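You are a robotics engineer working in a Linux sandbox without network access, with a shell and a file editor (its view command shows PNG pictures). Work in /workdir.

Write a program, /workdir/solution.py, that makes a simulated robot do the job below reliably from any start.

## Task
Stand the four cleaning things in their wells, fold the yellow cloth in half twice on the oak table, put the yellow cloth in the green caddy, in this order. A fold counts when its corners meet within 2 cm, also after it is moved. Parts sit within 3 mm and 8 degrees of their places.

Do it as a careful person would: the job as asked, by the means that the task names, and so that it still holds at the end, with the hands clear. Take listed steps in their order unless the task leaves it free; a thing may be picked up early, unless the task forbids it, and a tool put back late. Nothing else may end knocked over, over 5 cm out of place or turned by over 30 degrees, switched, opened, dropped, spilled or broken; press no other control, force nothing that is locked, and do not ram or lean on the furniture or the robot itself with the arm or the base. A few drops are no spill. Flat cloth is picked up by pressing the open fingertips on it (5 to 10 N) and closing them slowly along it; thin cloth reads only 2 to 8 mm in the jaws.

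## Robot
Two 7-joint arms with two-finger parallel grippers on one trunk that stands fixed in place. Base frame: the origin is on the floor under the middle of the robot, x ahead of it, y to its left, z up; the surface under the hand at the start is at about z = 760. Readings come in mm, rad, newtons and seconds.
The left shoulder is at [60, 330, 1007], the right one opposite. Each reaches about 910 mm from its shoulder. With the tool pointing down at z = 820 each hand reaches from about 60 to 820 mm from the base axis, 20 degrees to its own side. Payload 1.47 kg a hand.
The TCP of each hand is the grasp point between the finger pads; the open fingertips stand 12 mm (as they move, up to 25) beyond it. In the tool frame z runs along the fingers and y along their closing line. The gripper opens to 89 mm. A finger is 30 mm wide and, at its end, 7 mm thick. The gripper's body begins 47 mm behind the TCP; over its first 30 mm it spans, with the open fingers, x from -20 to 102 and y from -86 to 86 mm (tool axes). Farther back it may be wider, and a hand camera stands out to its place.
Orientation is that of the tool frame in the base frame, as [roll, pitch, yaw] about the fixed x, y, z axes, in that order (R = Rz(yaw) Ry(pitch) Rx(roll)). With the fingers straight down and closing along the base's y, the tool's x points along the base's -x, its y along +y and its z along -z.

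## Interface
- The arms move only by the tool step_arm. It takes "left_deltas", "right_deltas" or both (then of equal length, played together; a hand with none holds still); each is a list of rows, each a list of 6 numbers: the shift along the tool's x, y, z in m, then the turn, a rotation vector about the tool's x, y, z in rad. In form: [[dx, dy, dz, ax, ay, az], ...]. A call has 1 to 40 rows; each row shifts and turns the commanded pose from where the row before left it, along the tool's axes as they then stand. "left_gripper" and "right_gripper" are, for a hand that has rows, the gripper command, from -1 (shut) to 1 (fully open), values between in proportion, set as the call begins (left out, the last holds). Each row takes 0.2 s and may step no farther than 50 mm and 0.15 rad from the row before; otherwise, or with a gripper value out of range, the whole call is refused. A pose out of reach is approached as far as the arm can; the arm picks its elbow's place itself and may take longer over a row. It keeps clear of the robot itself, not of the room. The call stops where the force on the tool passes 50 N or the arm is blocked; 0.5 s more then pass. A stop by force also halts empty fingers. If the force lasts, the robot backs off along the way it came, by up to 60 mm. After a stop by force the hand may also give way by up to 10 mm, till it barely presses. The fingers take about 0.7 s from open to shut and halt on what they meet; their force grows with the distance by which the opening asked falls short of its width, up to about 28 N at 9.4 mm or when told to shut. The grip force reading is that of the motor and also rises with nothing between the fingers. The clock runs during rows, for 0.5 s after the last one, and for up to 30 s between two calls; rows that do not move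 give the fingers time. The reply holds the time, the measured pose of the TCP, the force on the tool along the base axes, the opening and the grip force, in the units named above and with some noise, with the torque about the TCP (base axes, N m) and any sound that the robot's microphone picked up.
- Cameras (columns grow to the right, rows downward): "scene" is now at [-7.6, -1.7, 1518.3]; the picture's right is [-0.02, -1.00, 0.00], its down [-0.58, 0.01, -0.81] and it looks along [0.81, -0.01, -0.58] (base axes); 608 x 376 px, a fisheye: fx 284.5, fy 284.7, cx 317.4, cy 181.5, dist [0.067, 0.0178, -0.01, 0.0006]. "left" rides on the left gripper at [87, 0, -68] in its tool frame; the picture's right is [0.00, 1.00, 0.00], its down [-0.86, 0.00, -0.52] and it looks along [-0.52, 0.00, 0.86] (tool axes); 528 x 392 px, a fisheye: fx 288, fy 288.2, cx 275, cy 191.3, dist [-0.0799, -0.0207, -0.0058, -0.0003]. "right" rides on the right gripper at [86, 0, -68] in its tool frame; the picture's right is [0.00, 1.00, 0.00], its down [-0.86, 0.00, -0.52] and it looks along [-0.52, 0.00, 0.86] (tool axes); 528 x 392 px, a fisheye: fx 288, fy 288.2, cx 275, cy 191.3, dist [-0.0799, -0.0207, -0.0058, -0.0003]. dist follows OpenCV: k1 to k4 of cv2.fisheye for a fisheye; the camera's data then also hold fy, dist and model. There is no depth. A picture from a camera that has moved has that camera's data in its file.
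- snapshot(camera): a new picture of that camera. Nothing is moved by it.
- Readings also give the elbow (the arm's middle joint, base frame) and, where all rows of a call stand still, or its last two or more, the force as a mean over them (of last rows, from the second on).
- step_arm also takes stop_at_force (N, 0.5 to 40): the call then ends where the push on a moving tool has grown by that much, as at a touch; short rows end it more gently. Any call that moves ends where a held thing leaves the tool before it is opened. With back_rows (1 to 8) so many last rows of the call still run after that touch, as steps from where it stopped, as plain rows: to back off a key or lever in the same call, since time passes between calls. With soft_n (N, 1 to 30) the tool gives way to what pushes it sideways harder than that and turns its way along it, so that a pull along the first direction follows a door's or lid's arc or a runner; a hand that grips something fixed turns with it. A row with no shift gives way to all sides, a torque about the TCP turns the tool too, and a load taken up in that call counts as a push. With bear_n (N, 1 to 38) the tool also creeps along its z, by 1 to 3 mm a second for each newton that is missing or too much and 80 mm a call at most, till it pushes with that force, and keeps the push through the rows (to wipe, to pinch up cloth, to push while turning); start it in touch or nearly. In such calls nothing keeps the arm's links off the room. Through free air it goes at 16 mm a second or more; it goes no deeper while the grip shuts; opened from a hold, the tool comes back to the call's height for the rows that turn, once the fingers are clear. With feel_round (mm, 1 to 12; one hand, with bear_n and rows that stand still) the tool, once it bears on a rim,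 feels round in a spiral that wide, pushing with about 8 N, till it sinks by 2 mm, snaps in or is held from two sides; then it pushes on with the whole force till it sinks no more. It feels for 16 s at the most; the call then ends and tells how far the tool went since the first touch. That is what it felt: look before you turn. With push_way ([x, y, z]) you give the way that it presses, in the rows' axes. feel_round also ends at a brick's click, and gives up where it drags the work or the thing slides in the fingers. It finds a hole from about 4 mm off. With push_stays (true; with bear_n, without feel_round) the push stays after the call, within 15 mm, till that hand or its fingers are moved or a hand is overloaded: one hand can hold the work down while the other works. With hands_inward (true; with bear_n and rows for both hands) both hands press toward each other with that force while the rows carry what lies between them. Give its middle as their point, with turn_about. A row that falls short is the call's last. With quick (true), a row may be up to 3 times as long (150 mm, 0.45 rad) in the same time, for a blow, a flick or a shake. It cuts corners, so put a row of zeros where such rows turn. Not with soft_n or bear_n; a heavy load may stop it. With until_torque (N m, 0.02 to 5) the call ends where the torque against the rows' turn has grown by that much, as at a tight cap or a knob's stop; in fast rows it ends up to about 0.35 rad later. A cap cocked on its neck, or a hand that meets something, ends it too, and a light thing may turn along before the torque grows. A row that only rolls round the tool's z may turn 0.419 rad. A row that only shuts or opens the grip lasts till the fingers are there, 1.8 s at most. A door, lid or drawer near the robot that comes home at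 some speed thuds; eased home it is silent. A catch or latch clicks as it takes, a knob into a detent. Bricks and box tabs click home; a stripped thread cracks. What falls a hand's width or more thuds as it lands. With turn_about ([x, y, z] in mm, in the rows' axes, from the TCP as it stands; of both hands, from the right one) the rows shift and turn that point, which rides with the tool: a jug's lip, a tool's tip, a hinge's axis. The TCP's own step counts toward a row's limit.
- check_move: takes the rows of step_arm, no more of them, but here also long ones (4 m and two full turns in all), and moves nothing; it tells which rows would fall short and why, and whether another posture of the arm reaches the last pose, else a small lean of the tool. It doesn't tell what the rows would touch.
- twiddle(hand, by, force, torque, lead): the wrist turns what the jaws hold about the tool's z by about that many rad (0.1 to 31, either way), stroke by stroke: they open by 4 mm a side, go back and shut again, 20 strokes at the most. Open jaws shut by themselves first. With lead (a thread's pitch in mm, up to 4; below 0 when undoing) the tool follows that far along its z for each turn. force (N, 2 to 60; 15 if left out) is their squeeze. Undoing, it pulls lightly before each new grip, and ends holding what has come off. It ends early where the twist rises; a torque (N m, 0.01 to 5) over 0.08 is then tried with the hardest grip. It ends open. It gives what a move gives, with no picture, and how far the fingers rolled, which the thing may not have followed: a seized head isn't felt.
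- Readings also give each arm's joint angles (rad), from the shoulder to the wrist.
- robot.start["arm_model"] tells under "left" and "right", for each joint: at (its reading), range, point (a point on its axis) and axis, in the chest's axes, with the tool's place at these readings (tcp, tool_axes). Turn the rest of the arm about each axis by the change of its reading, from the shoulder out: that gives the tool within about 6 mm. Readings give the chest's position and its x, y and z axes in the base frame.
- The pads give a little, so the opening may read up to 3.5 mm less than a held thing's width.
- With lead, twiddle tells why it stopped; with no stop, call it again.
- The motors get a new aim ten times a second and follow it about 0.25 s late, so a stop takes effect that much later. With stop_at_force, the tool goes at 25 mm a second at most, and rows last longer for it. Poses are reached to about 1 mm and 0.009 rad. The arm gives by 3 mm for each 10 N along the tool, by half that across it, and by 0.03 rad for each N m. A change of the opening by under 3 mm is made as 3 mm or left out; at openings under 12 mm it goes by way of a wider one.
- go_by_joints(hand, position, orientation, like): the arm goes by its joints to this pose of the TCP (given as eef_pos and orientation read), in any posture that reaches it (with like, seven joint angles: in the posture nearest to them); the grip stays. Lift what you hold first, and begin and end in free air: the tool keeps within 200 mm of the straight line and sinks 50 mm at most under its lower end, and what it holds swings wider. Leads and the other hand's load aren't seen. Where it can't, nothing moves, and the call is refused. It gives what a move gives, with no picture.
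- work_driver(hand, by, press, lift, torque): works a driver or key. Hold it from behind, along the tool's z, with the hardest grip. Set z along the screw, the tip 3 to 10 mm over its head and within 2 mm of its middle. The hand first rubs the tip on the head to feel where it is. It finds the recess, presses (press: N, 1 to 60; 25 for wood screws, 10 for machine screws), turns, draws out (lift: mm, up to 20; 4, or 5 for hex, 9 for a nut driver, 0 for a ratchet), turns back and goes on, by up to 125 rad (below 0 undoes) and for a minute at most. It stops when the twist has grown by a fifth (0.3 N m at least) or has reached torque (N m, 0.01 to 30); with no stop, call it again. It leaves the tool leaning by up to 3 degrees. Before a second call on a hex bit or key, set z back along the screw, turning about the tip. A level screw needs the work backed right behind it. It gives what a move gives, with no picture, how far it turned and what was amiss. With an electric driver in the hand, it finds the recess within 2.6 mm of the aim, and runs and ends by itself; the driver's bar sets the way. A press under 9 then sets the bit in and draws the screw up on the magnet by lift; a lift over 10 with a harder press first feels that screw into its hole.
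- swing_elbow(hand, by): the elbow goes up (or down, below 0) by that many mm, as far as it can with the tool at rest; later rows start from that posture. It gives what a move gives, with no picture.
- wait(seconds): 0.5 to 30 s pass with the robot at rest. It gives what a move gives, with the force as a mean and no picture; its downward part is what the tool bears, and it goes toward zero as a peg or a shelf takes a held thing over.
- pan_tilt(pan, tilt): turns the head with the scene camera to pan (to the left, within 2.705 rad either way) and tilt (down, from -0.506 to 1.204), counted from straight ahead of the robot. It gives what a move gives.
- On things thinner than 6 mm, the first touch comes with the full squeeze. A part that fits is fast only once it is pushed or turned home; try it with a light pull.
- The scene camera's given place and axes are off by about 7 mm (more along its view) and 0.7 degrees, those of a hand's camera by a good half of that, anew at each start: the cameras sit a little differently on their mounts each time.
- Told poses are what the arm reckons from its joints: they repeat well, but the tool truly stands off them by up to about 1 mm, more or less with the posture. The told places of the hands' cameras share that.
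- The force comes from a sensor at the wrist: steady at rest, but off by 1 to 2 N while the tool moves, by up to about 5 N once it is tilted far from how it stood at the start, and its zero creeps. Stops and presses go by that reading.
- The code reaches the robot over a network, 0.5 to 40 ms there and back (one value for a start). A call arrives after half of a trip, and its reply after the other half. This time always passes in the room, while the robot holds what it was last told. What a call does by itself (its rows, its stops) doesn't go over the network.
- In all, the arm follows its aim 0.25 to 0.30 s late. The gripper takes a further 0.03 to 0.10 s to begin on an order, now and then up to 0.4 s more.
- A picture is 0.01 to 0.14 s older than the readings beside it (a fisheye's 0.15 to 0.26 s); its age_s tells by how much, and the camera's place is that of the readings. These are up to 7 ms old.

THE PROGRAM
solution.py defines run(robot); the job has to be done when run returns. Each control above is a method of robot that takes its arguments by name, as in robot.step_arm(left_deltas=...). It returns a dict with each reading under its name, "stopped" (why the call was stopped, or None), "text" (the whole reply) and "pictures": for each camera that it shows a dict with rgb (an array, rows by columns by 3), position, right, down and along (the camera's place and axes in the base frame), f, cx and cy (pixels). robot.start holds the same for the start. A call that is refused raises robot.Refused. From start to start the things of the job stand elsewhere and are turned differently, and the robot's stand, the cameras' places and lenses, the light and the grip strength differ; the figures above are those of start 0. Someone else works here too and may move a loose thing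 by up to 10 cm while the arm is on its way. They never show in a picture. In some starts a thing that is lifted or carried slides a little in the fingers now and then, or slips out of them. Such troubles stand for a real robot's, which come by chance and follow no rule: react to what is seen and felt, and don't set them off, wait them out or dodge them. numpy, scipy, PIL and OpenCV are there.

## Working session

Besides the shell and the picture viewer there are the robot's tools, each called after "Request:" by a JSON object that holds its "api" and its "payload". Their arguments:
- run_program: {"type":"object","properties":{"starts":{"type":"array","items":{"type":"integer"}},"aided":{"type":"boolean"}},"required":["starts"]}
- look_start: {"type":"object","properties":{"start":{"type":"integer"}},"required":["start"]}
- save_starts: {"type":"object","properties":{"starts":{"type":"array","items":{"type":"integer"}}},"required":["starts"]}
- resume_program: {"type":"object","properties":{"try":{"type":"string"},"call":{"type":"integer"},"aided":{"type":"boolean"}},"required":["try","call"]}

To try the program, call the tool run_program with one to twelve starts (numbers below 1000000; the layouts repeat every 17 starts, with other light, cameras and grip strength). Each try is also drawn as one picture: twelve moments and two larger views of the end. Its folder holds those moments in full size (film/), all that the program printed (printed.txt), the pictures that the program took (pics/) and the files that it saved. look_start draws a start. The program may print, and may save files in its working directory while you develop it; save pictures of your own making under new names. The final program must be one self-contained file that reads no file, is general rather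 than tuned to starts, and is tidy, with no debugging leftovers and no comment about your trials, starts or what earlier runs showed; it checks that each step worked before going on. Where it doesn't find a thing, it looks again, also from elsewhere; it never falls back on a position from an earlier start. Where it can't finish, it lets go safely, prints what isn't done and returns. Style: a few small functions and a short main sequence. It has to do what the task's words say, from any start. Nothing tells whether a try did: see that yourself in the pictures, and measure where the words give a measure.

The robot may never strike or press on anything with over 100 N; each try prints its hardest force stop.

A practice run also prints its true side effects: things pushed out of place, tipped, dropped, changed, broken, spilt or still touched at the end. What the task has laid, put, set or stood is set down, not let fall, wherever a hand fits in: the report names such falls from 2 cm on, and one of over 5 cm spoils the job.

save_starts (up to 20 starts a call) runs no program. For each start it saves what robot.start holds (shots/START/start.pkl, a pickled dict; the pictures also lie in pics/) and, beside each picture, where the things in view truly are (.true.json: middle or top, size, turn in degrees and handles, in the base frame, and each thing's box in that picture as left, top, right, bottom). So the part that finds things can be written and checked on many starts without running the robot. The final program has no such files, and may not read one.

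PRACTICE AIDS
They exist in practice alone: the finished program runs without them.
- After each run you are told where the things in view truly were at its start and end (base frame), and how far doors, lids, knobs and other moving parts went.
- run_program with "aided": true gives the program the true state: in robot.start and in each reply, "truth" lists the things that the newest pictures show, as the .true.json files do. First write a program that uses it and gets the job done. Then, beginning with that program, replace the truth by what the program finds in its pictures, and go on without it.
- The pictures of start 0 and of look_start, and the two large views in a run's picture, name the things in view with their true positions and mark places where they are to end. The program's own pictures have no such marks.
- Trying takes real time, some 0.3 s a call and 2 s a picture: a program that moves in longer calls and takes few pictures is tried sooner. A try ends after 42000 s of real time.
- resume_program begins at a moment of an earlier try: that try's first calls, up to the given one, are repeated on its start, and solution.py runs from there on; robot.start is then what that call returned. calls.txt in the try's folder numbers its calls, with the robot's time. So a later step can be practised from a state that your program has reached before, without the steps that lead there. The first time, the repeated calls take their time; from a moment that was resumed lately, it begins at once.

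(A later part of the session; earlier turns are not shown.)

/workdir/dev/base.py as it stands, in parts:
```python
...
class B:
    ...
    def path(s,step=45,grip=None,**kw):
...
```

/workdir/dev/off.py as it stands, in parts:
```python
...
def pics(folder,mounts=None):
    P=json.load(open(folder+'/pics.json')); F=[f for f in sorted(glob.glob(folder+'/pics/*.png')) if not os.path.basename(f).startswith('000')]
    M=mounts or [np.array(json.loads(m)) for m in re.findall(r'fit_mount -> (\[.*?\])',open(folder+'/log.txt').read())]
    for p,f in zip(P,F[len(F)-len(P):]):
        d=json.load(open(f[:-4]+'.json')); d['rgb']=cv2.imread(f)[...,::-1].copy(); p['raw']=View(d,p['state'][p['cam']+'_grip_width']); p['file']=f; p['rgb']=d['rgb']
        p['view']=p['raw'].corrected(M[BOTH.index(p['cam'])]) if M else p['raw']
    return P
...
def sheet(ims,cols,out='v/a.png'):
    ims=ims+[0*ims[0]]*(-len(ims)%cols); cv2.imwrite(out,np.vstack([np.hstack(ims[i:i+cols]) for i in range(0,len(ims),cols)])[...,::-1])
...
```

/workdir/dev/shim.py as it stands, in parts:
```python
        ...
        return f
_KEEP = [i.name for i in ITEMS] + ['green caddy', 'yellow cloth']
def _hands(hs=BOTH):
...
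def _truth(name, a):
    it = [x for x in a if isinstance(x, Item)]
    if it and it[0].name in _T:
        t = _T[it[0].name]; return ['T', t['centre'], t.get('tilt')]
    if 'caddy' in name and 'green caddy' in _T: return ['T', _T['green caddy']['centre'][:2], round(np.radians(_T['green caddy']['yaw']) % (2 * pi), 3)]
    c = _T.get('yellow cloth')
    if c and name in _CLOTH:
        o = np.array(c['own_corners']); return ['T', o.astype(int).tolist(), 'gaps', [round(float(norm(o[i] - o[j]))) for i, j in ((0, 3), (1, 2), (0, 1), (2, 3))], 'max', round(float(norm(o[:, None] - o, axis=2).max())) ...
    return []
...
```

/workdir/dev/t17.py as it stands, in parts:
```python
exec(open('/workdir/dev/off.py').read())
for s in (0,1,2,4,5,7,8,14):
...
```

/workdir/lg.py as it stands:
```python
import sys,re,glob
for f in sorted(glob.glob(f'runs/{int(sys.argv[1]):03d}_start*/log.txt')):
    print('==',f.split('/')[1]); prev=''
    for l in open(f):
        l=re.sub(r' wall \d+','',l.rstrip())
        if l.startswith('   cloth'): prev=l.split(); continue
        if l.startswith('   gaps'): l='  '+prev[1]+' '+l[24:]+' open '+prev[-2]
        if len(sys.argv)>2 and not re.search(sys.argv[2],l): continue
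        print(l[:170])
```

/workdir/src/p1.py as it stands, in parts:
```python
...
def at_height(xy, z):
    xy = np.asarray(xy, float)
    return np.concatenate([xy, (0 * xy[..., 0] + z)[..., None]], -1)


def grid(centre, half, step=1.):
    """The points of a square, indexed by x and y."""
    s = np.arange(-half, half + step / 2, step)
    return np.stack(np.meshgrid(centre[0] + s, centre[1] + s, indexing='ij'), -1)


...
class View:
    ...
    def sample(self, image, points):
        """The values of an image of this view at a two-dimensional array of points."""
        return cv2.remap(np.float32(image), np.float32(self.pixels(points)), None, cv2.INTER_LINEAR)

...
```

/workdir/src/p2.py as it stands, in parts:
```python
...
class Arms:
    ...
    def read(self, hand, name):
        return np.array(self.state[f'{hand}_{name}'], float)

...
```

```bash
cd /workdir; python lg.py 29 '!|XX|EXC|held|insert|END' | cut -c1-150
```

```text
== 029_start37
   held [0.1, -0.6] true [0.5, 1.1, 0.5] 0
   ! call 35 ['stop_at_force'] stopped in row 11 (left hand): the force on the tool changed by as much as was asked; the commanded pose now l l[482.3,
insert_item lens brush -> None T [483.0, 245.0, 809.0] 0 c 37 t 65.1
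   held [-0.2, -1.6] true [-0.3, -0.2, 0.3] 0
   ! call 50 ['stop_at_force'] stopped in row 11 (left hand): the force on the tool changed by as much as was asked; the commanded pose now l l[524.6,
insert_item swab tube -> None T [524.0, 243.0, 808.0] 0 c 52 t 87.2
   held [-0.3, -1.5] true [-0.7, 0.5, 0.2] 0
   ! call 65 ['stop_at_force'] stopped in row 11 (left hand): the force on the tool changed by as much as was asked; the commanded pose now l l[573.0,
insert_item alcohol bottle -> None T [572.0, 240.0, 809.0] 0 c 67 t 110.7
   held [-1.3, -0.8] true [-1.8, 1.1, -0.2] 1
   ! call 80 ['stop_at_force'] stopped in row 11 (left hand): the force on the tool changed by as much as was asked; the commanded pose now l l[629.2,
insert_item screen spray -> None T [628.0, 236.0, 822.0] 0 c 82 t 133.3
END t 136.0
== 029_start40
   held [0.6, -1.0] true [1.0, -0.1, 0.8] 0
   ! call 36 ['stop_at_force'] stopped in row 11 (left hand): the force on the tool changed by as much as was asked; the commanded pose now l l[470.6,
insert_item lens brush -> None T [471.0, 184.0, 809.0] 0 c 38 t 65.3
   held [-0.1, 0.1] true [0.3, 0.3, 0.9] 0
   ! call 51 ['stop_at_force'] stopped in row 11 (left hand): the force on the tool changed by as much as was asked; the commanded pose now l l[511.9,
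insert_item swab tube -> None T [512.0, 179.0, 808.0] 0 c 53 t 85.8
   held [-0.8, -0.1] true [-1.1, 1.2, 0.4] 1
   ! call 66 ['stop_at_force'] stopped in row 11 (left hand): the force on the tool changed by as much as was asked; the commanded pose now l l[560.1,
insert_item alcohol bottle -> None T [558.0, 171.0, 809.0] 0 c 68 t 107.8
   held [-1.0, -0.5] true [-0.5, 0.0, 1.0] 0
   ! call 81 ['stop_at_force'] stopped in row 8 (left hand): touch l[607.0, 163.8, 864.1] F[-0.3, -0.3, 1.2] w35.2
   held [-0.2, -1.4] true [-0.7, -1.3, -0.3] 0
   ! call 89 ['stop_at_force'] stopped in row 8 (left hand): touch l[604.2, 163.5, 863.9] F[0.0, -0.3, 0.0] w35.2
   held [-0.7, -0.2] true [0.1, 0.4, -0.2] 1
   ! call 97 ['stop_at_force'] stopped in row 11 (left hand): the force on the tool changed by as much as was asked; the commanded pose now l l[615.6,
insert_item screen spray -> None T [615.0, 163.0, 822.0] 0 c 99 t 152.4
END t 155.3
== 029_start43
   held [-0.2, 0.8] true [0.1, -0.8, 0.0] 0
   ! call 36 ['stop_at_force'] stopped in row 7 (left hand): touch l[538.0, 197.1, 835.4] F[0.3, 0.2, -0.2] w18.1
   held [-0.2, 0.8] true [-0.3, 0.0, 0.2] 0
   ! call 44 ['stop_at_force'] stopped in row 7 (left hand): touch l[538.7, 197.7, 834.9] F[0.1, 0.0, -0.3] w18.1
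   held [0.5, 0.6] true [-0.1, -0.5, -0.2] 1
   ! call 52 ['stop_at_force'] stopped in row 11 (left hand): the force on the tool changed by as much as was asked; the commanded pose now l l[539.6,
insert_item lens brush -> None T [539.0, 197.0, 809.0] 0 c 54 t 89.9
   held [-0.6, -0.8] true [-1.5, -1.5, 0.1] 0
   ! call 67 ['stop_at_force'] stopped in row 11 (left hand): the force on the tool changed by as much as was asked; the commanded pose now l l[580.3,
insert_item swab tube -> None T [580.0, 186.0, 808.0] 0 c 69 t 111.0
   held [0.0, -1.1] true [-1.5, -0.8, 0.1] 0
   ! call 82 ['stop_at_force'] stopped in row 11 (left hand): the force on the tool changed by as much as was asked; the commanded pose now l l[627.0,
insert_item alcohol bottle -> None T [626.0, 175.0, 809.0] 0 c 84 t 132.2
   held [-0.8, -0.2] true [-1.2, -0.2, -0.3] 1
   ! call 97 ['stop_at_force'] stopped in row 11 (left hand): the force on the tool changed by as much as was asked; the commanded pose now l l[681.2,
insert_item screen spray -> None T [680.0, 161.0, 822.0] 0 c 99 t 155.3
END t 158.1
== 029_start44
   held [-0.2, -1.9] true [1.1, -0.5, 0.0] 0
   ! call 35 ['stop_at_force'] stopped in row 6 (left hand): touch l[476.0, 243.2, 835.0] F[0.2, -0.1, -0.6] w17.9
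   held [-0.2, -2.1] true [0.1, -0.1, -1.2] 1
   ! call 43 ['stop_at_force'] stopped in row 11 (left hand): the force on the tool changed by as much as was asked; the commanded pose now l l[476.7,
insert_item lens brush -> None T [477.0, 243.0, 809.0] 0 c 45 t 74.5
   held [-0.9, -2.1] true [-0.4, -0.8, 0.9] 0
   ! call 58 ['stop_at_force'] stopped in row 11 (left hand): the force on the tool changed by as much as was asked; the commanded pose now l l[518.7,
insert_item swab tube -> None T [519.0, 241.0, 808.0] 0 c 60 t 94.7
   held [-1.8, -2.0] true [-2.4, -1.3, 0.2] 0
   ! call 73 ['stop_at_force'] stopped in row 11 (left hand): the force on the tool changed by as much as was asked; the commanded pose now l l[569.4,
insert_item alcohol bottle -> None T [567.0, 241.0, 809.0] 0 c 75 t 117.4
   held [0.1, -1.9] true [-0.3, -1.3, -0.2] 0
   ! call 88 ['stop_at_force'] stopped in row 7 (left hand): touch l[622.2, 240.8, 861.9] F[0.4, -0.1, -1.0] w34.7
   held [1.1, -2.0] true [-0.6, -0.5, -2.9] 0
   ! call 96 ['stop_at_force'] stopped in row 11 (left hand): the force on the tool changed by as much as was asked; the commanded pose now l l[621.7,
insert_item screen spray -> None T [622.0, 239.0, 822.0] 0 c 98 t 151.5
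END t 154.7
== 029_start46
   held [-0.6, 0.0] true [0.7, -0.1, 0.1] 0
   ! call 36 ['stop_at_force'] stopped in row 11 (left hand): the force on the tool changed by as much as was asked; the commanded pose now l l[475.4,
insert_item lens brush -> None T [476.0, 59.0, 809.0] 0 c 38 t 66.9
   held [0.8, 0.4] true [2.1, 0.3, 0.2] 0
   ! call 51 ['stop_at_force'] stopped in row 11 (left hand): the force on the tool changed by as much as was asked; the commanded pose now l l[514.6,
insert_item swab tube -> None T [516.0, 65.0, 808.0] 0 c 53 t 89.0
   held [2.5, 1.5] true [0.8, 0.8, -6.0] 1
   ! call 66 ['stop_at_force'] stopped in row 5 (left hand): touch l[561.9, 72.5, 847.2] F[-0.1, 0.1, 1.3] w29.6
   held [-0.9, 0.5] true [0.6, 0.2, 0.6] 1
   ! call 74 ['stop_at_force'] stopped in row 11 (left hand): the force on the tool changed by as much as was asked; the commanded pose now l l[565.0,
insert_item alcohol bottle -> None T [564.0, 72.0, 809.0] 0 c 76 t 120.5
   held [-0.9, -0.8] true [-0.7, -0.4, -2.0] 0
   ! call 89 ['stop_at_force'] stopped in row 11 (left hand): the force on the tool changed by as much as was asked; the commanded pose now l l[619.8,
insert_item screen spray -> None T [619.0, 81.0, 822.0] 0 c 91 t 144.0
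END t 147.2
== 029_start47
   held [-4.1, 0.7] true [-1.5, 0.6, 0.6] 1
   ! call 36 ['stop_at_force'] stopped in row 7 (left hand): touch l[468.9, 98.6, 834.3] F[-0.5, 0.3, -0.2] w17.7
   held [-3.5, 0.4] true [-0.7, 0.5, -0.1] 1
   ! call 44 ['stop_at_force'] stopped in row 6 (left hand): touch l[470.4, 99.8, 834.0] F[-0.1, -0.3, -0.1] w17.7
   held [-4.0, 0.6] true [-0.9, 0.4, 0.5] 2
   ! call 52 ['stop_at_force'] stopped in row 11 (left hand): the force on the tool changed by as much as was asked; the commanded pose now l l[471.8,
insert_item lens brush -> None T [469.0, 100.0, 809.0] 0 c 54 t 88.2
   held [-2.1, -1.0] true [0.2, -0.7, 0.8] 0
   ! call 67 ['stop_at_force'] stopped in row 7 (left hand): touch l[511.5, 99.9, 847.5] F[-0.2, 0.0, -0.5] w23.9
   held [-0.9, -0.4] true [0.2, 0.4, -0.6] 0
   ! call 75 ['stop_at_force'] stopped in row 11 (left hand): the force on the tool changed by as much as was asked; the commanded pose now l l[511.2,
insert_item swab tube -> None T [512.0, 99.0, 808.0] 0 c 77 t 118.7
   held [-0.6, -0.7] true [0.9, -0.1, -0.7] 0
   ! call 90 ['stop_at_force'] stopped in row 11 (left hand): the force on the tool changed by as much as was asked; the commanded pose now l l[559.1,
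insert_item alcohol bottle -> None T [560.0, 101.0, 809.0] 0 c 92 t 142.8
   held [-0.8, -1.0] true [0.2, 0.4, 0.2] 0
   ! call 105 ['stop_at_force'] stopped in row 11 (left hand): the force on the tool changed by as much as was asked; the commanded pose now l l[615.3
insert_item screen spray -> None T [616.0, 101.0, 822.0] 0 c 107 t 164.5
END t 167.6
== 029_start49
   held [4.7, -3.3] true [0.4, 0.2, 1.0] 0
   ! call 36 ['stop_at_force'] stopped in row 7 (left hand): touch l[484.2, 138.2, 834.8] F[-0.1, 0.7, 0.5] w17.5
   held [3.7, -3.7] true [0.1, 0.3, 0.1] 2
   ! call 44 ['stop_at_force'] stopped in row 7 (left hand): touch l[484.8, 139.0, 835.0] F[-0.5, 0.2, 0.9] w17.5
   held [-1.1, -0.1] true [1.0, -0.8, -1.4] 4
   ! call 52 ['stop_at_force'] stopped in row 11 (left hand): the force on the tool changed by as much as was asked; the commanded pose now l l[489.5,
insert_item lens brush -> None T [488.0, 136.0, 809.0] 0 c 54 t 92.2
   held [0.0, 0.1] true [-0.4, -0.2, 0.3] 0
   ! call 67 ['stop_at_force'] stopped in row 11 (left hand): the force on the tool changed by as much as was asked; the commanded pose now l l[529.6,
insert_item swab tube -> None T [529.0, 137.0, 808.0] 0 c 69 t 115.5
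   held [0.4, -0.2] true [-1.3, 0.3, -0.2] 0
   ! call 82 ['stop_at_force'] stopped in row 11 (left hand): the force on the tool changed by as much as was asked; the commanded pose now l l[577.5,
insert_item alcohol bottle -> None T [576.0, 140.0, 809.0] 0 c 84 t 138.8
   held [0.4, -0.2] true [-0.4, 0.3, -4.1] 1
   ! call 97 ['stop_at_force'] stopped in row 10 (left hand): the force on the tool changed by as much as was asked; the commanded pose now l l[633.3,
insert_item screen spray -> None T [631.0, 143.0, 822.0] 0 c 99 t 160.5
END t 163.7
== 029_start50
   held [1.5, -1.0] true [-0.2, -0.3, -2.2] 0
   ! call 35 ['stop_at_force'] stopped in row 11 (left hand): the force on the tool changed by as much as was asked; the commanded pose now l l[507.0,
insert_item lens brush -> None T [507.0, 247.0, 809.0] 0 c 37 t 61.7
   held [-1.9, -1.1] true [-2.3, 0.5, 0.6] 0
   ! call 50 ['stop_at_force'] stopped in row 11 (left hand): the force on the tool changed by as much as was asked; the commanded pose now l l[551.7,
insert_item swab tube -> None T [550.0, 247.0, 808.0] 0 c 52 t 83.1
   held [1.6, -1.2] true [0.1, -0.4, -2.0] 1
   ! call 65 ['stop_at_force'] stopped in row 11 (left hand): the force on the tool changed by as much as was asked; the commanded pose now l l[596.5,
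insert_item alcohol bottle -> None T [596.0, 247.0, 809.0] 0 c 67 t 103.3
   held [0.2, -1.4] true [-0.2, -0.1, -0.2] 0
   ! call 80 ['stop_at_force'] stopped in row 11 (left hand): the force on the tool changed by as much as was asked; the commanded pose now l l[653.3,
insert_item screen spray -> None T [653.0, 247.0, 822.0] 0 c 82 t 124.2
END t 126.7
```

```bash
cd /workdir; python lg.py 25 '==|hem|lobe|span|face|box|EXC|SHORT|depth|goal' | cut -c1-170
```

```text
== 025_start0
lobe [546.66, -156.68] [-85.0, 72.0]
  hem left [597.82, -93.77] 159.19
  hem right [480.92, -216.94] 96.34
  span 294 [-0.1, -0.1, -0.1, 0.1, -0.1, 0.0, 2.5]
== FLAT 03 12 01 23 [292, 233, 290, 294] max 402 open 0.91 top 785.0 [[441, -52, 761], [443, -342, 762], [676, -351, 761], [733, -63, 761]] t 72.9
== legs 72 {'left': 4.0, 'right': 4.0} [-116.17, 117.79, -114.11, 79.84]
  span 280 [0.2, -0.1, 0.2, 1.7]
== hang1 03 12 01 23 [7, 14, 287, 294] max 299 open 0.07 top 934.0 [[605, -56, 800], [592, -343, 803], [599, -355, 804], [610, -61, 801]] t 96.3
== FOLD1 03 12 01 23 [13, 9, 291, 294] max 299 open 0.45 top 784.0 [[561, -57, 761], [592, -346, 761], [596, -354, 762], [573, -61, 761]] t 106.3
  box [524.18, -204.29, 305.44, 133.63, -88.96]
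== TURNED 03 12 01 23 [50, 8, 292, 294] max 299 open 0.44 top 778.0 [[416, -127, 758], [705, -85, 761], [712, -82, 761], [418, -77, 759]] t 119.0
  box [564.21, -144.03, 301.35, 132.08, -2.14]
== TURNED 03 12 01 23 [41, 8, 291, 293] max 298 open 0.45 top 778.0 [[408, -123, 756], [695, -78, 761], [702, -74, 761], [409, -82, 758]] t 130.6
  box [556.96, -140.9, 300.45, 131.15, 0.25]
 face [[416, -120, 790], [695, -78, 761], [702, -74, 761], [412, -84, 776]] 0.45 l[416, -126, 790] F-0.7 w8.5 g28.2 t 142.0
depth 21.27 az 0.0 pull 60
== mid 03 12 01 23 [49, 8, 211, 205] max 217 open 0.28 top 910.0 [[437, -120, 903], [584, -69, 761], [591, -65, 761], [444, -72, 903]] t 145.9
goal 558.23 -117.0
== laid2 03 12 01 23 [49, 10, 63, 45] max 70 open 0.23 top 807.0 [[556, -110, 799], [585, -69, 761], [594, -65, 762], [568, -63, 799]] t 149.3
== FOLD2 03 12 01 23 [48, 10, 43, 6] max 48 open 0.24 top 787.0 [[589, -104, 785], [585, -69, 761], [594, -65, 762], [594, -60, 766]] t 156.1
  box [519.08, -125.61, 152.97, 136.64, -1.51]
== EDGE 03 12 01 23 [50, 10, 45, 10] max 50 open 0.25 top 786.0 [[434, -135, 783], [412, -164, 757], [403, -159, 755], [398, -163, 763]] t 169.4
 face [[451, -125, 782], [422, -164, 787], [412, -157, 792], [410, -161, 795]] 0.24 l[417, -155, 791] F-0.5 w4.3 g27.6 t 178.4
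== hang3 03 12 01 23 [55, 11, 49, 5] max 55 open 0.1 top 1071.0 [[498, -24, 1030], [494, -63, 1060], [494, -56, 1069], [496, -60, 1071]] t 183.0
== laid3 03 12 01 23 [54, 12, 51, 3] max 54 open 0.22 top 804.0 [[501, 200, 771], [518, 157, 792], [511, 160, 801], [512, 159, 804]] t 190.4
== MOVED 03 12 01 23 [58, 7, 68, 8] max 68 open 0.24 top 789.0 [[496, 194, 772], [500, 126, 765], [497, 132, 766], [493, 136, 772]] t 195.9
== 025_start11
  hem left [649.06, -98.11] -179.33
  hem right [598.69, -250.93] 99.84
  span 280 [0.0, 0.2, 0.2, -0.0, 2.1]
== FLAT 03 12 01 23 [289, 289, 292, 292] max 416 open 0.99 top 769.0 [[444, -96, 761], [443, -388, 763], [732, -396, 761], [733, -104, 761]] t 55.5
== legs 72 {'left': 4.0, 'right': 4.0} [-116.5, 116.52, -115.25, 116.78]
  span 287 [-0.2, 0.1, -0.0, 0.1, 1.6]
== hang1 03 12 01 23 [5, 16, 285, 293] max 295 open 0.07 top 935.0 [[605, -104, 801], [595, -389, 802], [607, -399, 801], [608, -106, 804]] t 75.7
== FOLD1 03 12 01 23 [11, 7, 290, 293] max 297 open 0.43 top 785.0 [[556, -104, 761], [594, -392, 761], [598, -398, 762], [567, -107, 761]] t 86.1
  box [533.74, -245.91, 310.3, 135.58, -88.83]
== TURNED 03 12 01 23 [37, 7, 292, 294] max 298 open 0.46 top 778.0 [[423, -163, 761], [714, -135, 761], [719, -131, 763], [425, -126, 761]] t 97.4
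  box [565.93, -196.72, 306.89, 134.73, -1.58]
== TURNED 03 12 01 23 [32, 7, 291, 293] max 297 open 0.46 top 776.0 [[417, -157, 759], [707, -132, 761], [712, -127, 762], [419, -125, 760]] t 107.3
  box [569.58, -187.32, 309.21, 136.91, -1.09]
== TURNED 03 12 01 23 [32, 6, 287, 291] max 293 open 0.47 top 776.0 [[411, -156, 753], [697, -129, 761], [702, -125, 762], [411, -124, 758]] t 116.9
  box [548.4, -195.81, 306.07, 138.23, 0.57]
 face [[411, -163, 769], [697, -129, 761], [702, -125, 762], [412, -130, 772]] 0.46 l[415, -175, 791] F0.8 w2.7 g27.8 t 128.2
depth 31.2 az -0.1 pull 65
== mid 03 12 01 23 [27, 6, 228, 234] max 234 open 0.28 top 908.0 [[413, -170, 903], [585, -123, 761], [590, -119, 762], [403, -145, 901]] t 132.3
goal 548.3 -171.0
== laid2 03 12 01 23 [34, 7, 71, 56] max 76 open 0.24 top 804.0 [[532, -145, 802], [585, -123, 761], [591, -119, 762], [550, -116, 800]] t 135.5
== FOLD2 03 12 01 23 [32, 9, 31, 15] max 36 open 0.24 top 788.0 [[576, -140, 785], [585, -123, 761], [592, -118, 762], [578, -115, 765]] t 142.5
  box [523.0, -177.0, 158.0, 142.0, 0.0]
== EDGE 03 12 01 23 [30, 8, 34, 16] max 38 open 0.25 top 785.0 [[424, -205, 784], [409, -207, 754], [401, -207, 754], [406, -219, 764]] t 155.1
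SHORT left [-37.76, 13.3, 141.31, 0.01, -0.36, 0.0]
== 025_start2
lobe [536.18, -315.29] [-23.0, 101.45]
SHORT right [0.7, 0.05, -7.6, -0.0, 0.0, -0.0]
lobe [538.08, -330.19] [-28.0, 90.45]
SHORT right [-0.1, -0.35, -6.2, 0.0, 0.0, 0.0]
  hem left [616.65, -265.15] 174.36
SHORT left [-1.62, -1.15, 20.91, -0.0, 0.02, -0.03]
SHORT left [-2.52, -0.15, 17.51, -0.0, 0.02, -0.02]
['File "solution.py", line 244, in spread', 'File "solution.py", line 226, in hem', 'File "solution.py", line 176, in pinch', 'File "solution.py", line 150, in mv', '<run
== 025_start4
lobe [452.96, -221.47] [-64.0, 155.0]
  hem left [494.31, -72.44] 161.88
  hem right [360.01, -208.25] 78.35
  span 280 [0.1, 0.1, 0.2, 0.4, 1.7]
== FLAT 03 12 01 23 [278, 234, 291, 277] max 385 open 0.9 top 782.0 [[354, -34, 761], [341, -325, 762], [574, -341, 761], [630, -70, 761]] t 65.5
== legs 72 {'left': 4.0, 'right': 4.0} [-117.96, 111.88, -115.89, 85.63]
  span 287 [0.0, 0.1, -0.0, 0.4, 4.0]
== hang1 03 12 01 23 [15, 12, 289, 291] max 299 open 0.07 top 934.0 [[501, -55, 801], [496, -344, 803], [502, -354, 806], [513, -63, 805]] t 88.8
== FOLD1 03 12 01 23 [7, 8, 292, 293] max 300 open 0.47 top 776.0 [[496, -59, 761], [492, -351, 761], [493, -359, 761], [496, -66, 763]] t 100.5
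  box [431.48, -206.11, 305.32, 137.18, -90.43]
== TURNED 03 12 01 23 [9, 8, 295, 295] max 302 open 0.48 top 776.0 [[311, -81, 757], [606, -86, 761], [613, -83, 762], [318, -81, 762]] t 111.6
  box [462.39, -145.45, 305.84, 139.0, 0.46]
== TURNED 03 12 01 23 [9, 8, 295, 295] max 302 open 0.46 top 776.0 [[310, -79, 757], [605, -86, 761], [612, -83, 762], [317, -79, 762]] t 121.1
  box [459.14, -141.25, 307.01, 138.76, -0.65]
 face [[317, -85, 778], [605, -86, 761], [612, -83, 762], [326, -79, 786]] 0.46 l[318, -120, 790] F0.0 w2.5 g28.0 t 130.4
depth 22.36 az 0.0 pull 0
== mid 03 12 01 23 [15, 8, 230, 221] max 235 open 0.31 top 906.0 [[386, -85, 906], [564, -82, 761], [571, -79, 762], [399, -80, 900]] t 133.2
goal 537.14 -130.5
== laid2 03 12 01 23 [15, 8, 52, 43] max 57 open 0.25 top 802.0 [[531, -89, 801], [564, -82, 761], [571, -79, 762], [545, -90, 795]] t 136.8
== FOLD2 03 12 01 23 [8, 8, 18, 11] max 18 open 0.25 top 785.0 [[571, -90, 775], [564, -82, 761], [571, -79, 762], [573, -89, 767]] t 144.5
  box [492.69, -141.82, 152.56, 146.16, -3.74]
== EDGE 03 12 01 23 [9, 6, 22, 16] max 24 open 0.25 top 785.0 [[307, -155, 772], [309, -165, 752], [304, -163, 750], [306, -154, 763]] t 158.7
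 face [[318, -156, 790], [318, -165, 788], [312, -164, 791], [317, -154, 790]] 0.24 l[317, -158, 789] F0.0 w4.4 g27.9 t 167.0
== hang3 03 12 01 23 [3, 7, 10, 12] max 12 open 0.09 top 1071.0 [[396, -53, 1062], [393, -62, 1064], [394, -61, 1071], [395, -51, 1064]] t 171.7
== laid3 03 12 01 23 [2, 7, 12, 12] max 13 open 0.24 top 802.0 [[404, 84, 795], [410, 74, 795], [408, 74, 802], [403, 83, 796]] t 178.5
== MOVED 03 12 01 23 [10, 6, 33, 23] max 33 open 0.26 top 789.0 [[392, 71, 782], [390, 43, 765], [385, 47, 766], [386, 69, 774]] t 184.4
== 025_start5
  hem left [619.92, -73.47] 157.72
  hem right [518.24, -194.12] 87.46
  span 280 [0.0, 0.0, 0.2, 0.1, 0.8]
== FLAT 03 12 01 23 [267, 282, 292, 259] max 404 open 0.9 top 783.0 [[410, -35, 761], [395, -327, 762], [677, -338, 761], [673, -79, 761]] t 57.6
== legs 72 {'left': 3.7, 'right': 4.0} [-116.27, 105.09, -113.79, 112.58]
  span 294 [-0.1, -0.2, 0.1, -0.0, 0.4, 3.8]
== hang1 03 12 01 23 [20, 16, 287, 282] max 297 open 0.07 top 934.0 [[553, -60, 801], [544, -347, 804], [556, -357, 805], [566, -75, 806]] t 76.9
== FOLD1 03 12 01 23 [21, 31, 290, 277] max 294 open 0.46 top 778.0 [[546, -61, 764], [515, -349, 761], [545, -355, 761], [542, -78, 775]] t 87.2
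  box [479.5, -207.0, 314.0, 137.0, -90.0]
== TURNED 03 12 01 23 [21, 30, 292, 280] max 297 open 0.44 top 776.0 [[371, -78, 763], [660, -118, 761], [668, -89, 761], [388, -82, 775]] t 98.3
  box [522.5, -150.5, 315.0, 139.0, 0.0]
== TURNED 03 12 01 23 [23, 30, 291, 279] max 296 open 0.46 top 776.0 [[365, -76, 760], [654, -114, 761], [661, -85, 761], [382, -80, 775]] t 107.4
  box [513.0, -146.5, 314.0, 139.0, 0.0]
 face [[369, -79, 779], [654, -114, 761], [661, -85, 761], [390, -77, 784]] 0.45 l[367, -127, 790] F-1.8 w2.5 g27.2 t 118.6
depth 22.0 az 0.0 pull 10
== mid 03 12 01 23 [20, 30, 220, 204] max 223 open 0.28 top 900.0 [[429, -78, 900], [596, -111, 761], [603, -82, 761], [440, -78, 883]] t 122.3
goal 569.5 -146.5
== laid2 03 12 01 23 [33, 31, 52, 34] max 59 open 0.26 top 800.0 [[564, -98, 800], [596, -111, 761], [605, -81, 761], [587, -105, 777]] t 125.7
== FOLD2 03 12 01 23 [14, 31, 20, 22] max 31 open 0.25 top 784.0 [[598, -99, 777], [596, -111, 761], [605, -81, 761], [591, -97, 765]] t 132.8
  box [526.43, -146.9, 160.84, 152.12, -3.77]
== EDGE 03 12 01 23 [14, 30, 20, 22] max 30 open 0.25 top 785.0 [[367, -154, 776], [377, -145, 761], [353, -161, 752], [371, -159, 764]] t 146.2
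 face [[376, -153, 787], [386, -145, 781], [360, -162, 791], [375, -156, 787]] 0.25 l[366, -154, 790] F-2.2 w4.3 g26.7 t 154.3
== hang3 03 12 01 23 [2, 31, 12, 17] max 31 open 0.1 top 1070.0 [[446, -54, 1053], [443, -46, 1044], [444, -62, 1070], [445, -56, 1054]] t 158.9
== laid3 03 12 01 23 [4, 29, 10, 18] max 29 open 0.24 top 800.0 [[454, 284, 784], [459, 290, 777], [442, 284, 800], [451, 282, 784]] t 165.8
== MOVED 03 12 01 23 [4, 23, 19, 27] max 31 open 0.26 top 788.0 [[444, 290, 779], [442, 303, 765], [419, 303, 765], [440, 290, 777]] t 173.9
```

```bash
cd /workdir; cat > dev/t18.py <<'E'
exec(open('/workdir/dev/off.py').read())
ims=[]; seen=set()
for d in sorted(glob.glob('runs/02[789]_start*')):
    k=int(d.split('start')[1])%17
    if k in seen or not os.path.exists(d+'/pics.json'): continue
    seen.add(k); P=pics(d); c=P[7]['truth']['yellow cloth']; V=[p['view'] for p in P[:8] if p['cam']=='right']
    v=min(V,key=lambda v:norm(v.place[:2]-c['centre'][:2]))
    xy=grid(c['centre'],170); im=np.uint8(np.clip(v.sample(v.rgb,at_height(xy,762))*1.3,0,255))[::-1,::-1].copy()
    for i,o in enumerate(c['own_corners']):
        q=(170-(np.array(o[:2])-c['centre'][:2]))[::-1].astype(int); cv2.circle(im,tuple(q),3,(255,0,0) if i<2 else (0,0,255),1)
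    cv2.putText(im,str(k),(3,14),0,.5,(255,255,255)); ims.append(im)
print(sorted(seen)); sheet(ims,5)
E
python dev/t18.py
```

```text
[0, 1, 2, 3, 4, 5, 6, 7, 8, 9, 10, 11, 12, 13, 14, 15, 16]
```

View /workdir/v/a.png

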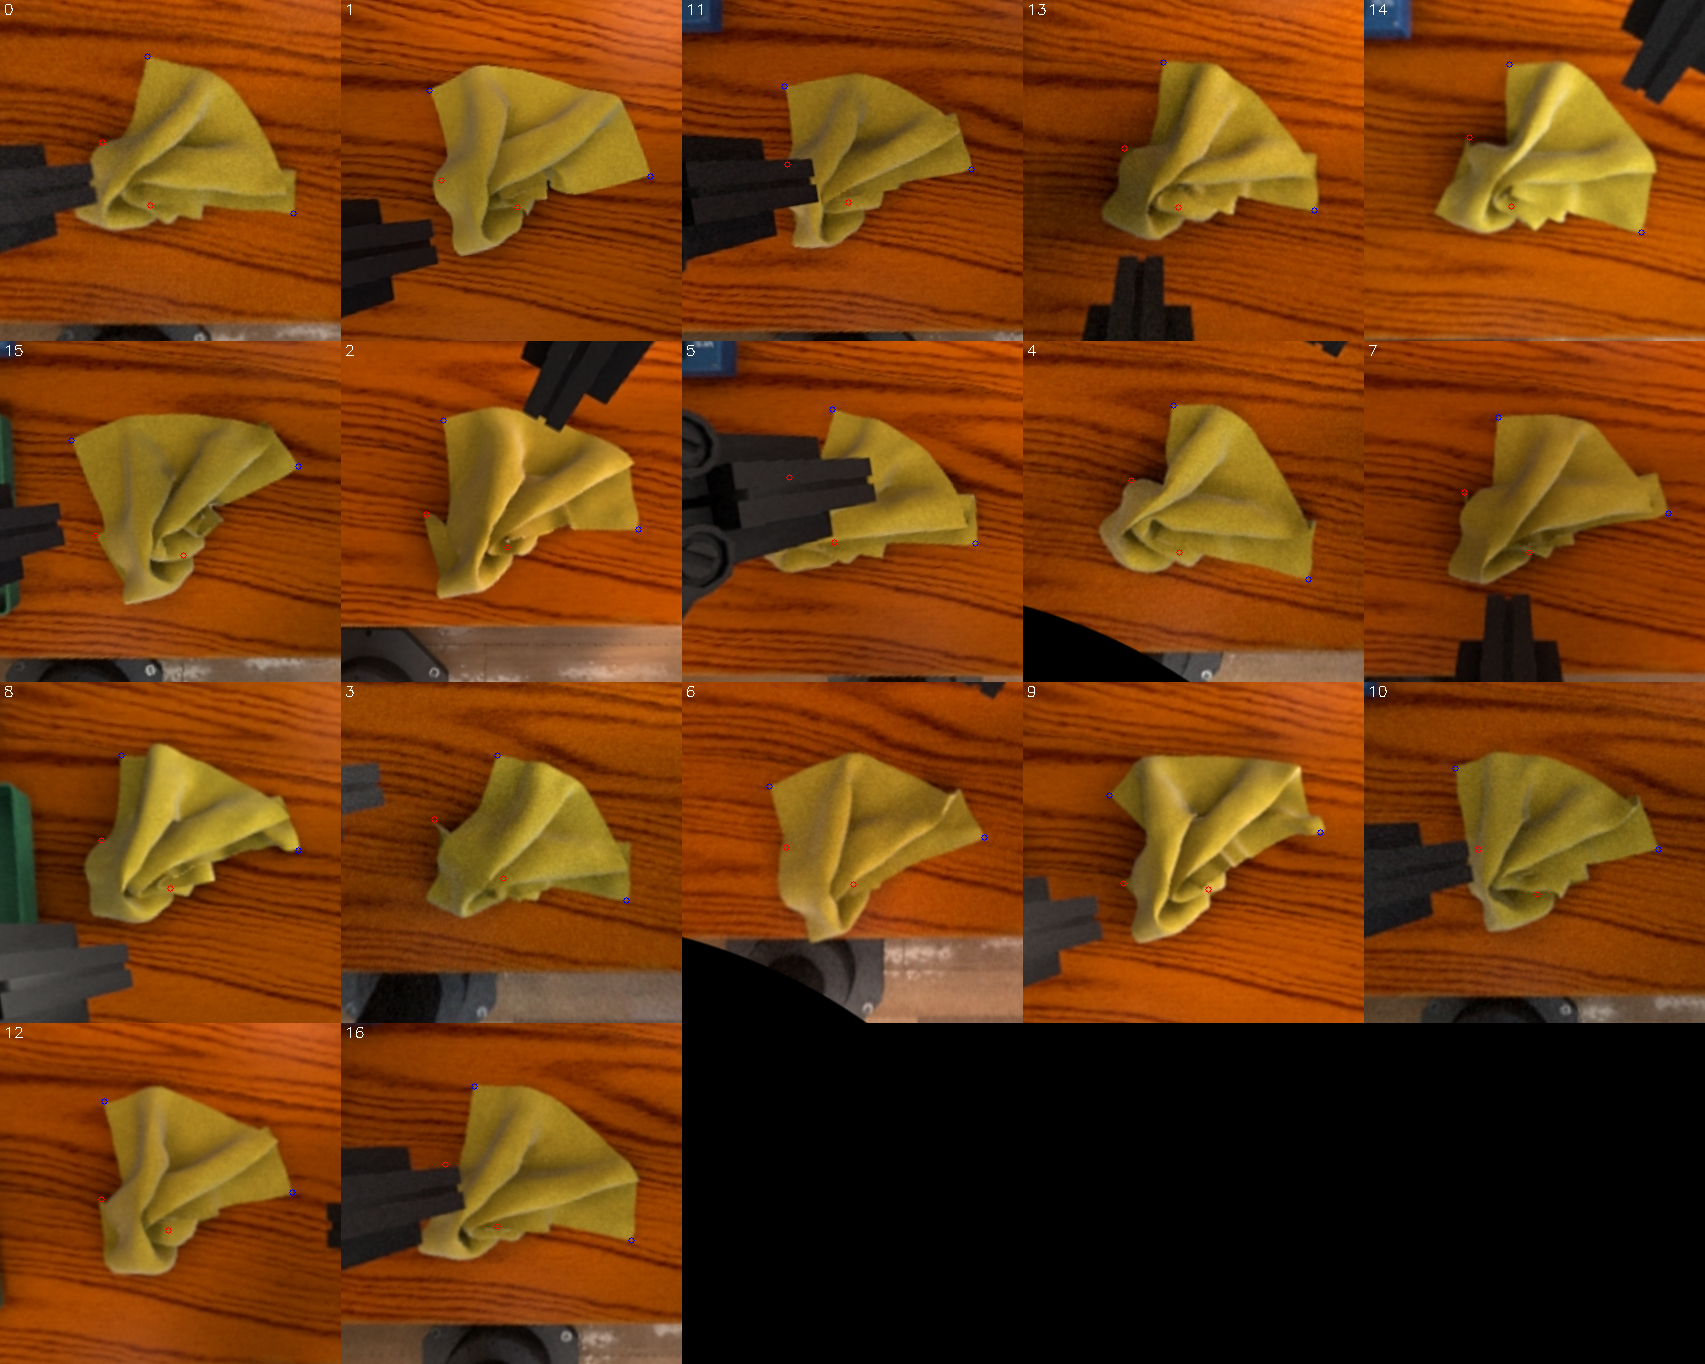

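```bash
cd /workdir; ls runs/025_start4/pics | tr '\n' ' '; cat mont.py; F=$(ls runs/025_start4/pics/*.png | tail -n 22 | head -n 16); python mont.py v/a.png 4 0.8 $F
```

```text
000_left.json 000_left.png 000_right.json 000_right.png 000_scene.json 000_scene.png 004_right.json 004_right.png 011_right.json 011_right.png 022_right.json 022_right.png 049_right.json 049_right.png 057_left.json 057_left.png 058_right.json 058_right.png 066_left.json 066_left.png 067_right.json 067_right.png 068_scene.json 068_scene.png 076_right.json 076_right.png 083_right.json 083_right.png 091_right.json 091_right.png 095_left.json 095_left.png 097_left.json 097_left.png 099_left.json 099_left.png 101_left.json 101_left.png 102_scene.json 102_scene.png 104_left.json 104_left.png 110_right.json 110_right.png 118_right.json 118_right.png 121_left.json 121_left.png 123_left.json 123_left.png 125_left.json 125_left.png 129_left.json 129_left.png 130_scene.json 130_scene.png 132_scene.json 132_scene.png 134_left.json 134_left.png 139_left.json 139_left.png import sys,cv2,numpy as np
def mont(files,out,cols=3,scale=1.0):
    ims=[cv2.imread(f) for f in files]
    ims=[cv2.resize(i,None,fx=scale,fy=scale,interpolation=cv2.INTER_CUBIC if scale>1 else cv2.INTER_AREA) for i in ims]
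    h=max(i.shape[0] for i in ims);w=max(i.shape[1] for i in ims)
    rows=(len(ims)+cols-1)//cols
    M=np.zeros((rows*h,cols*w,3),np.uint8)
    for k,i in enumerate(ims):
        cv2.putText(i,files[k][-34:],(3,12),0,0.4,(0,255,255),1)
        M[k//cols*h:k//cols*h+i.shape[0],k%cols*w:k%cols*w+i.shape[1]]=i
    cv2.imwrite(out,M)
if __name__=='__main__':
    mont(sys.argv[4:],sys.argv[1],int(sys.argv[2]),float(sys.argv[3]))
```

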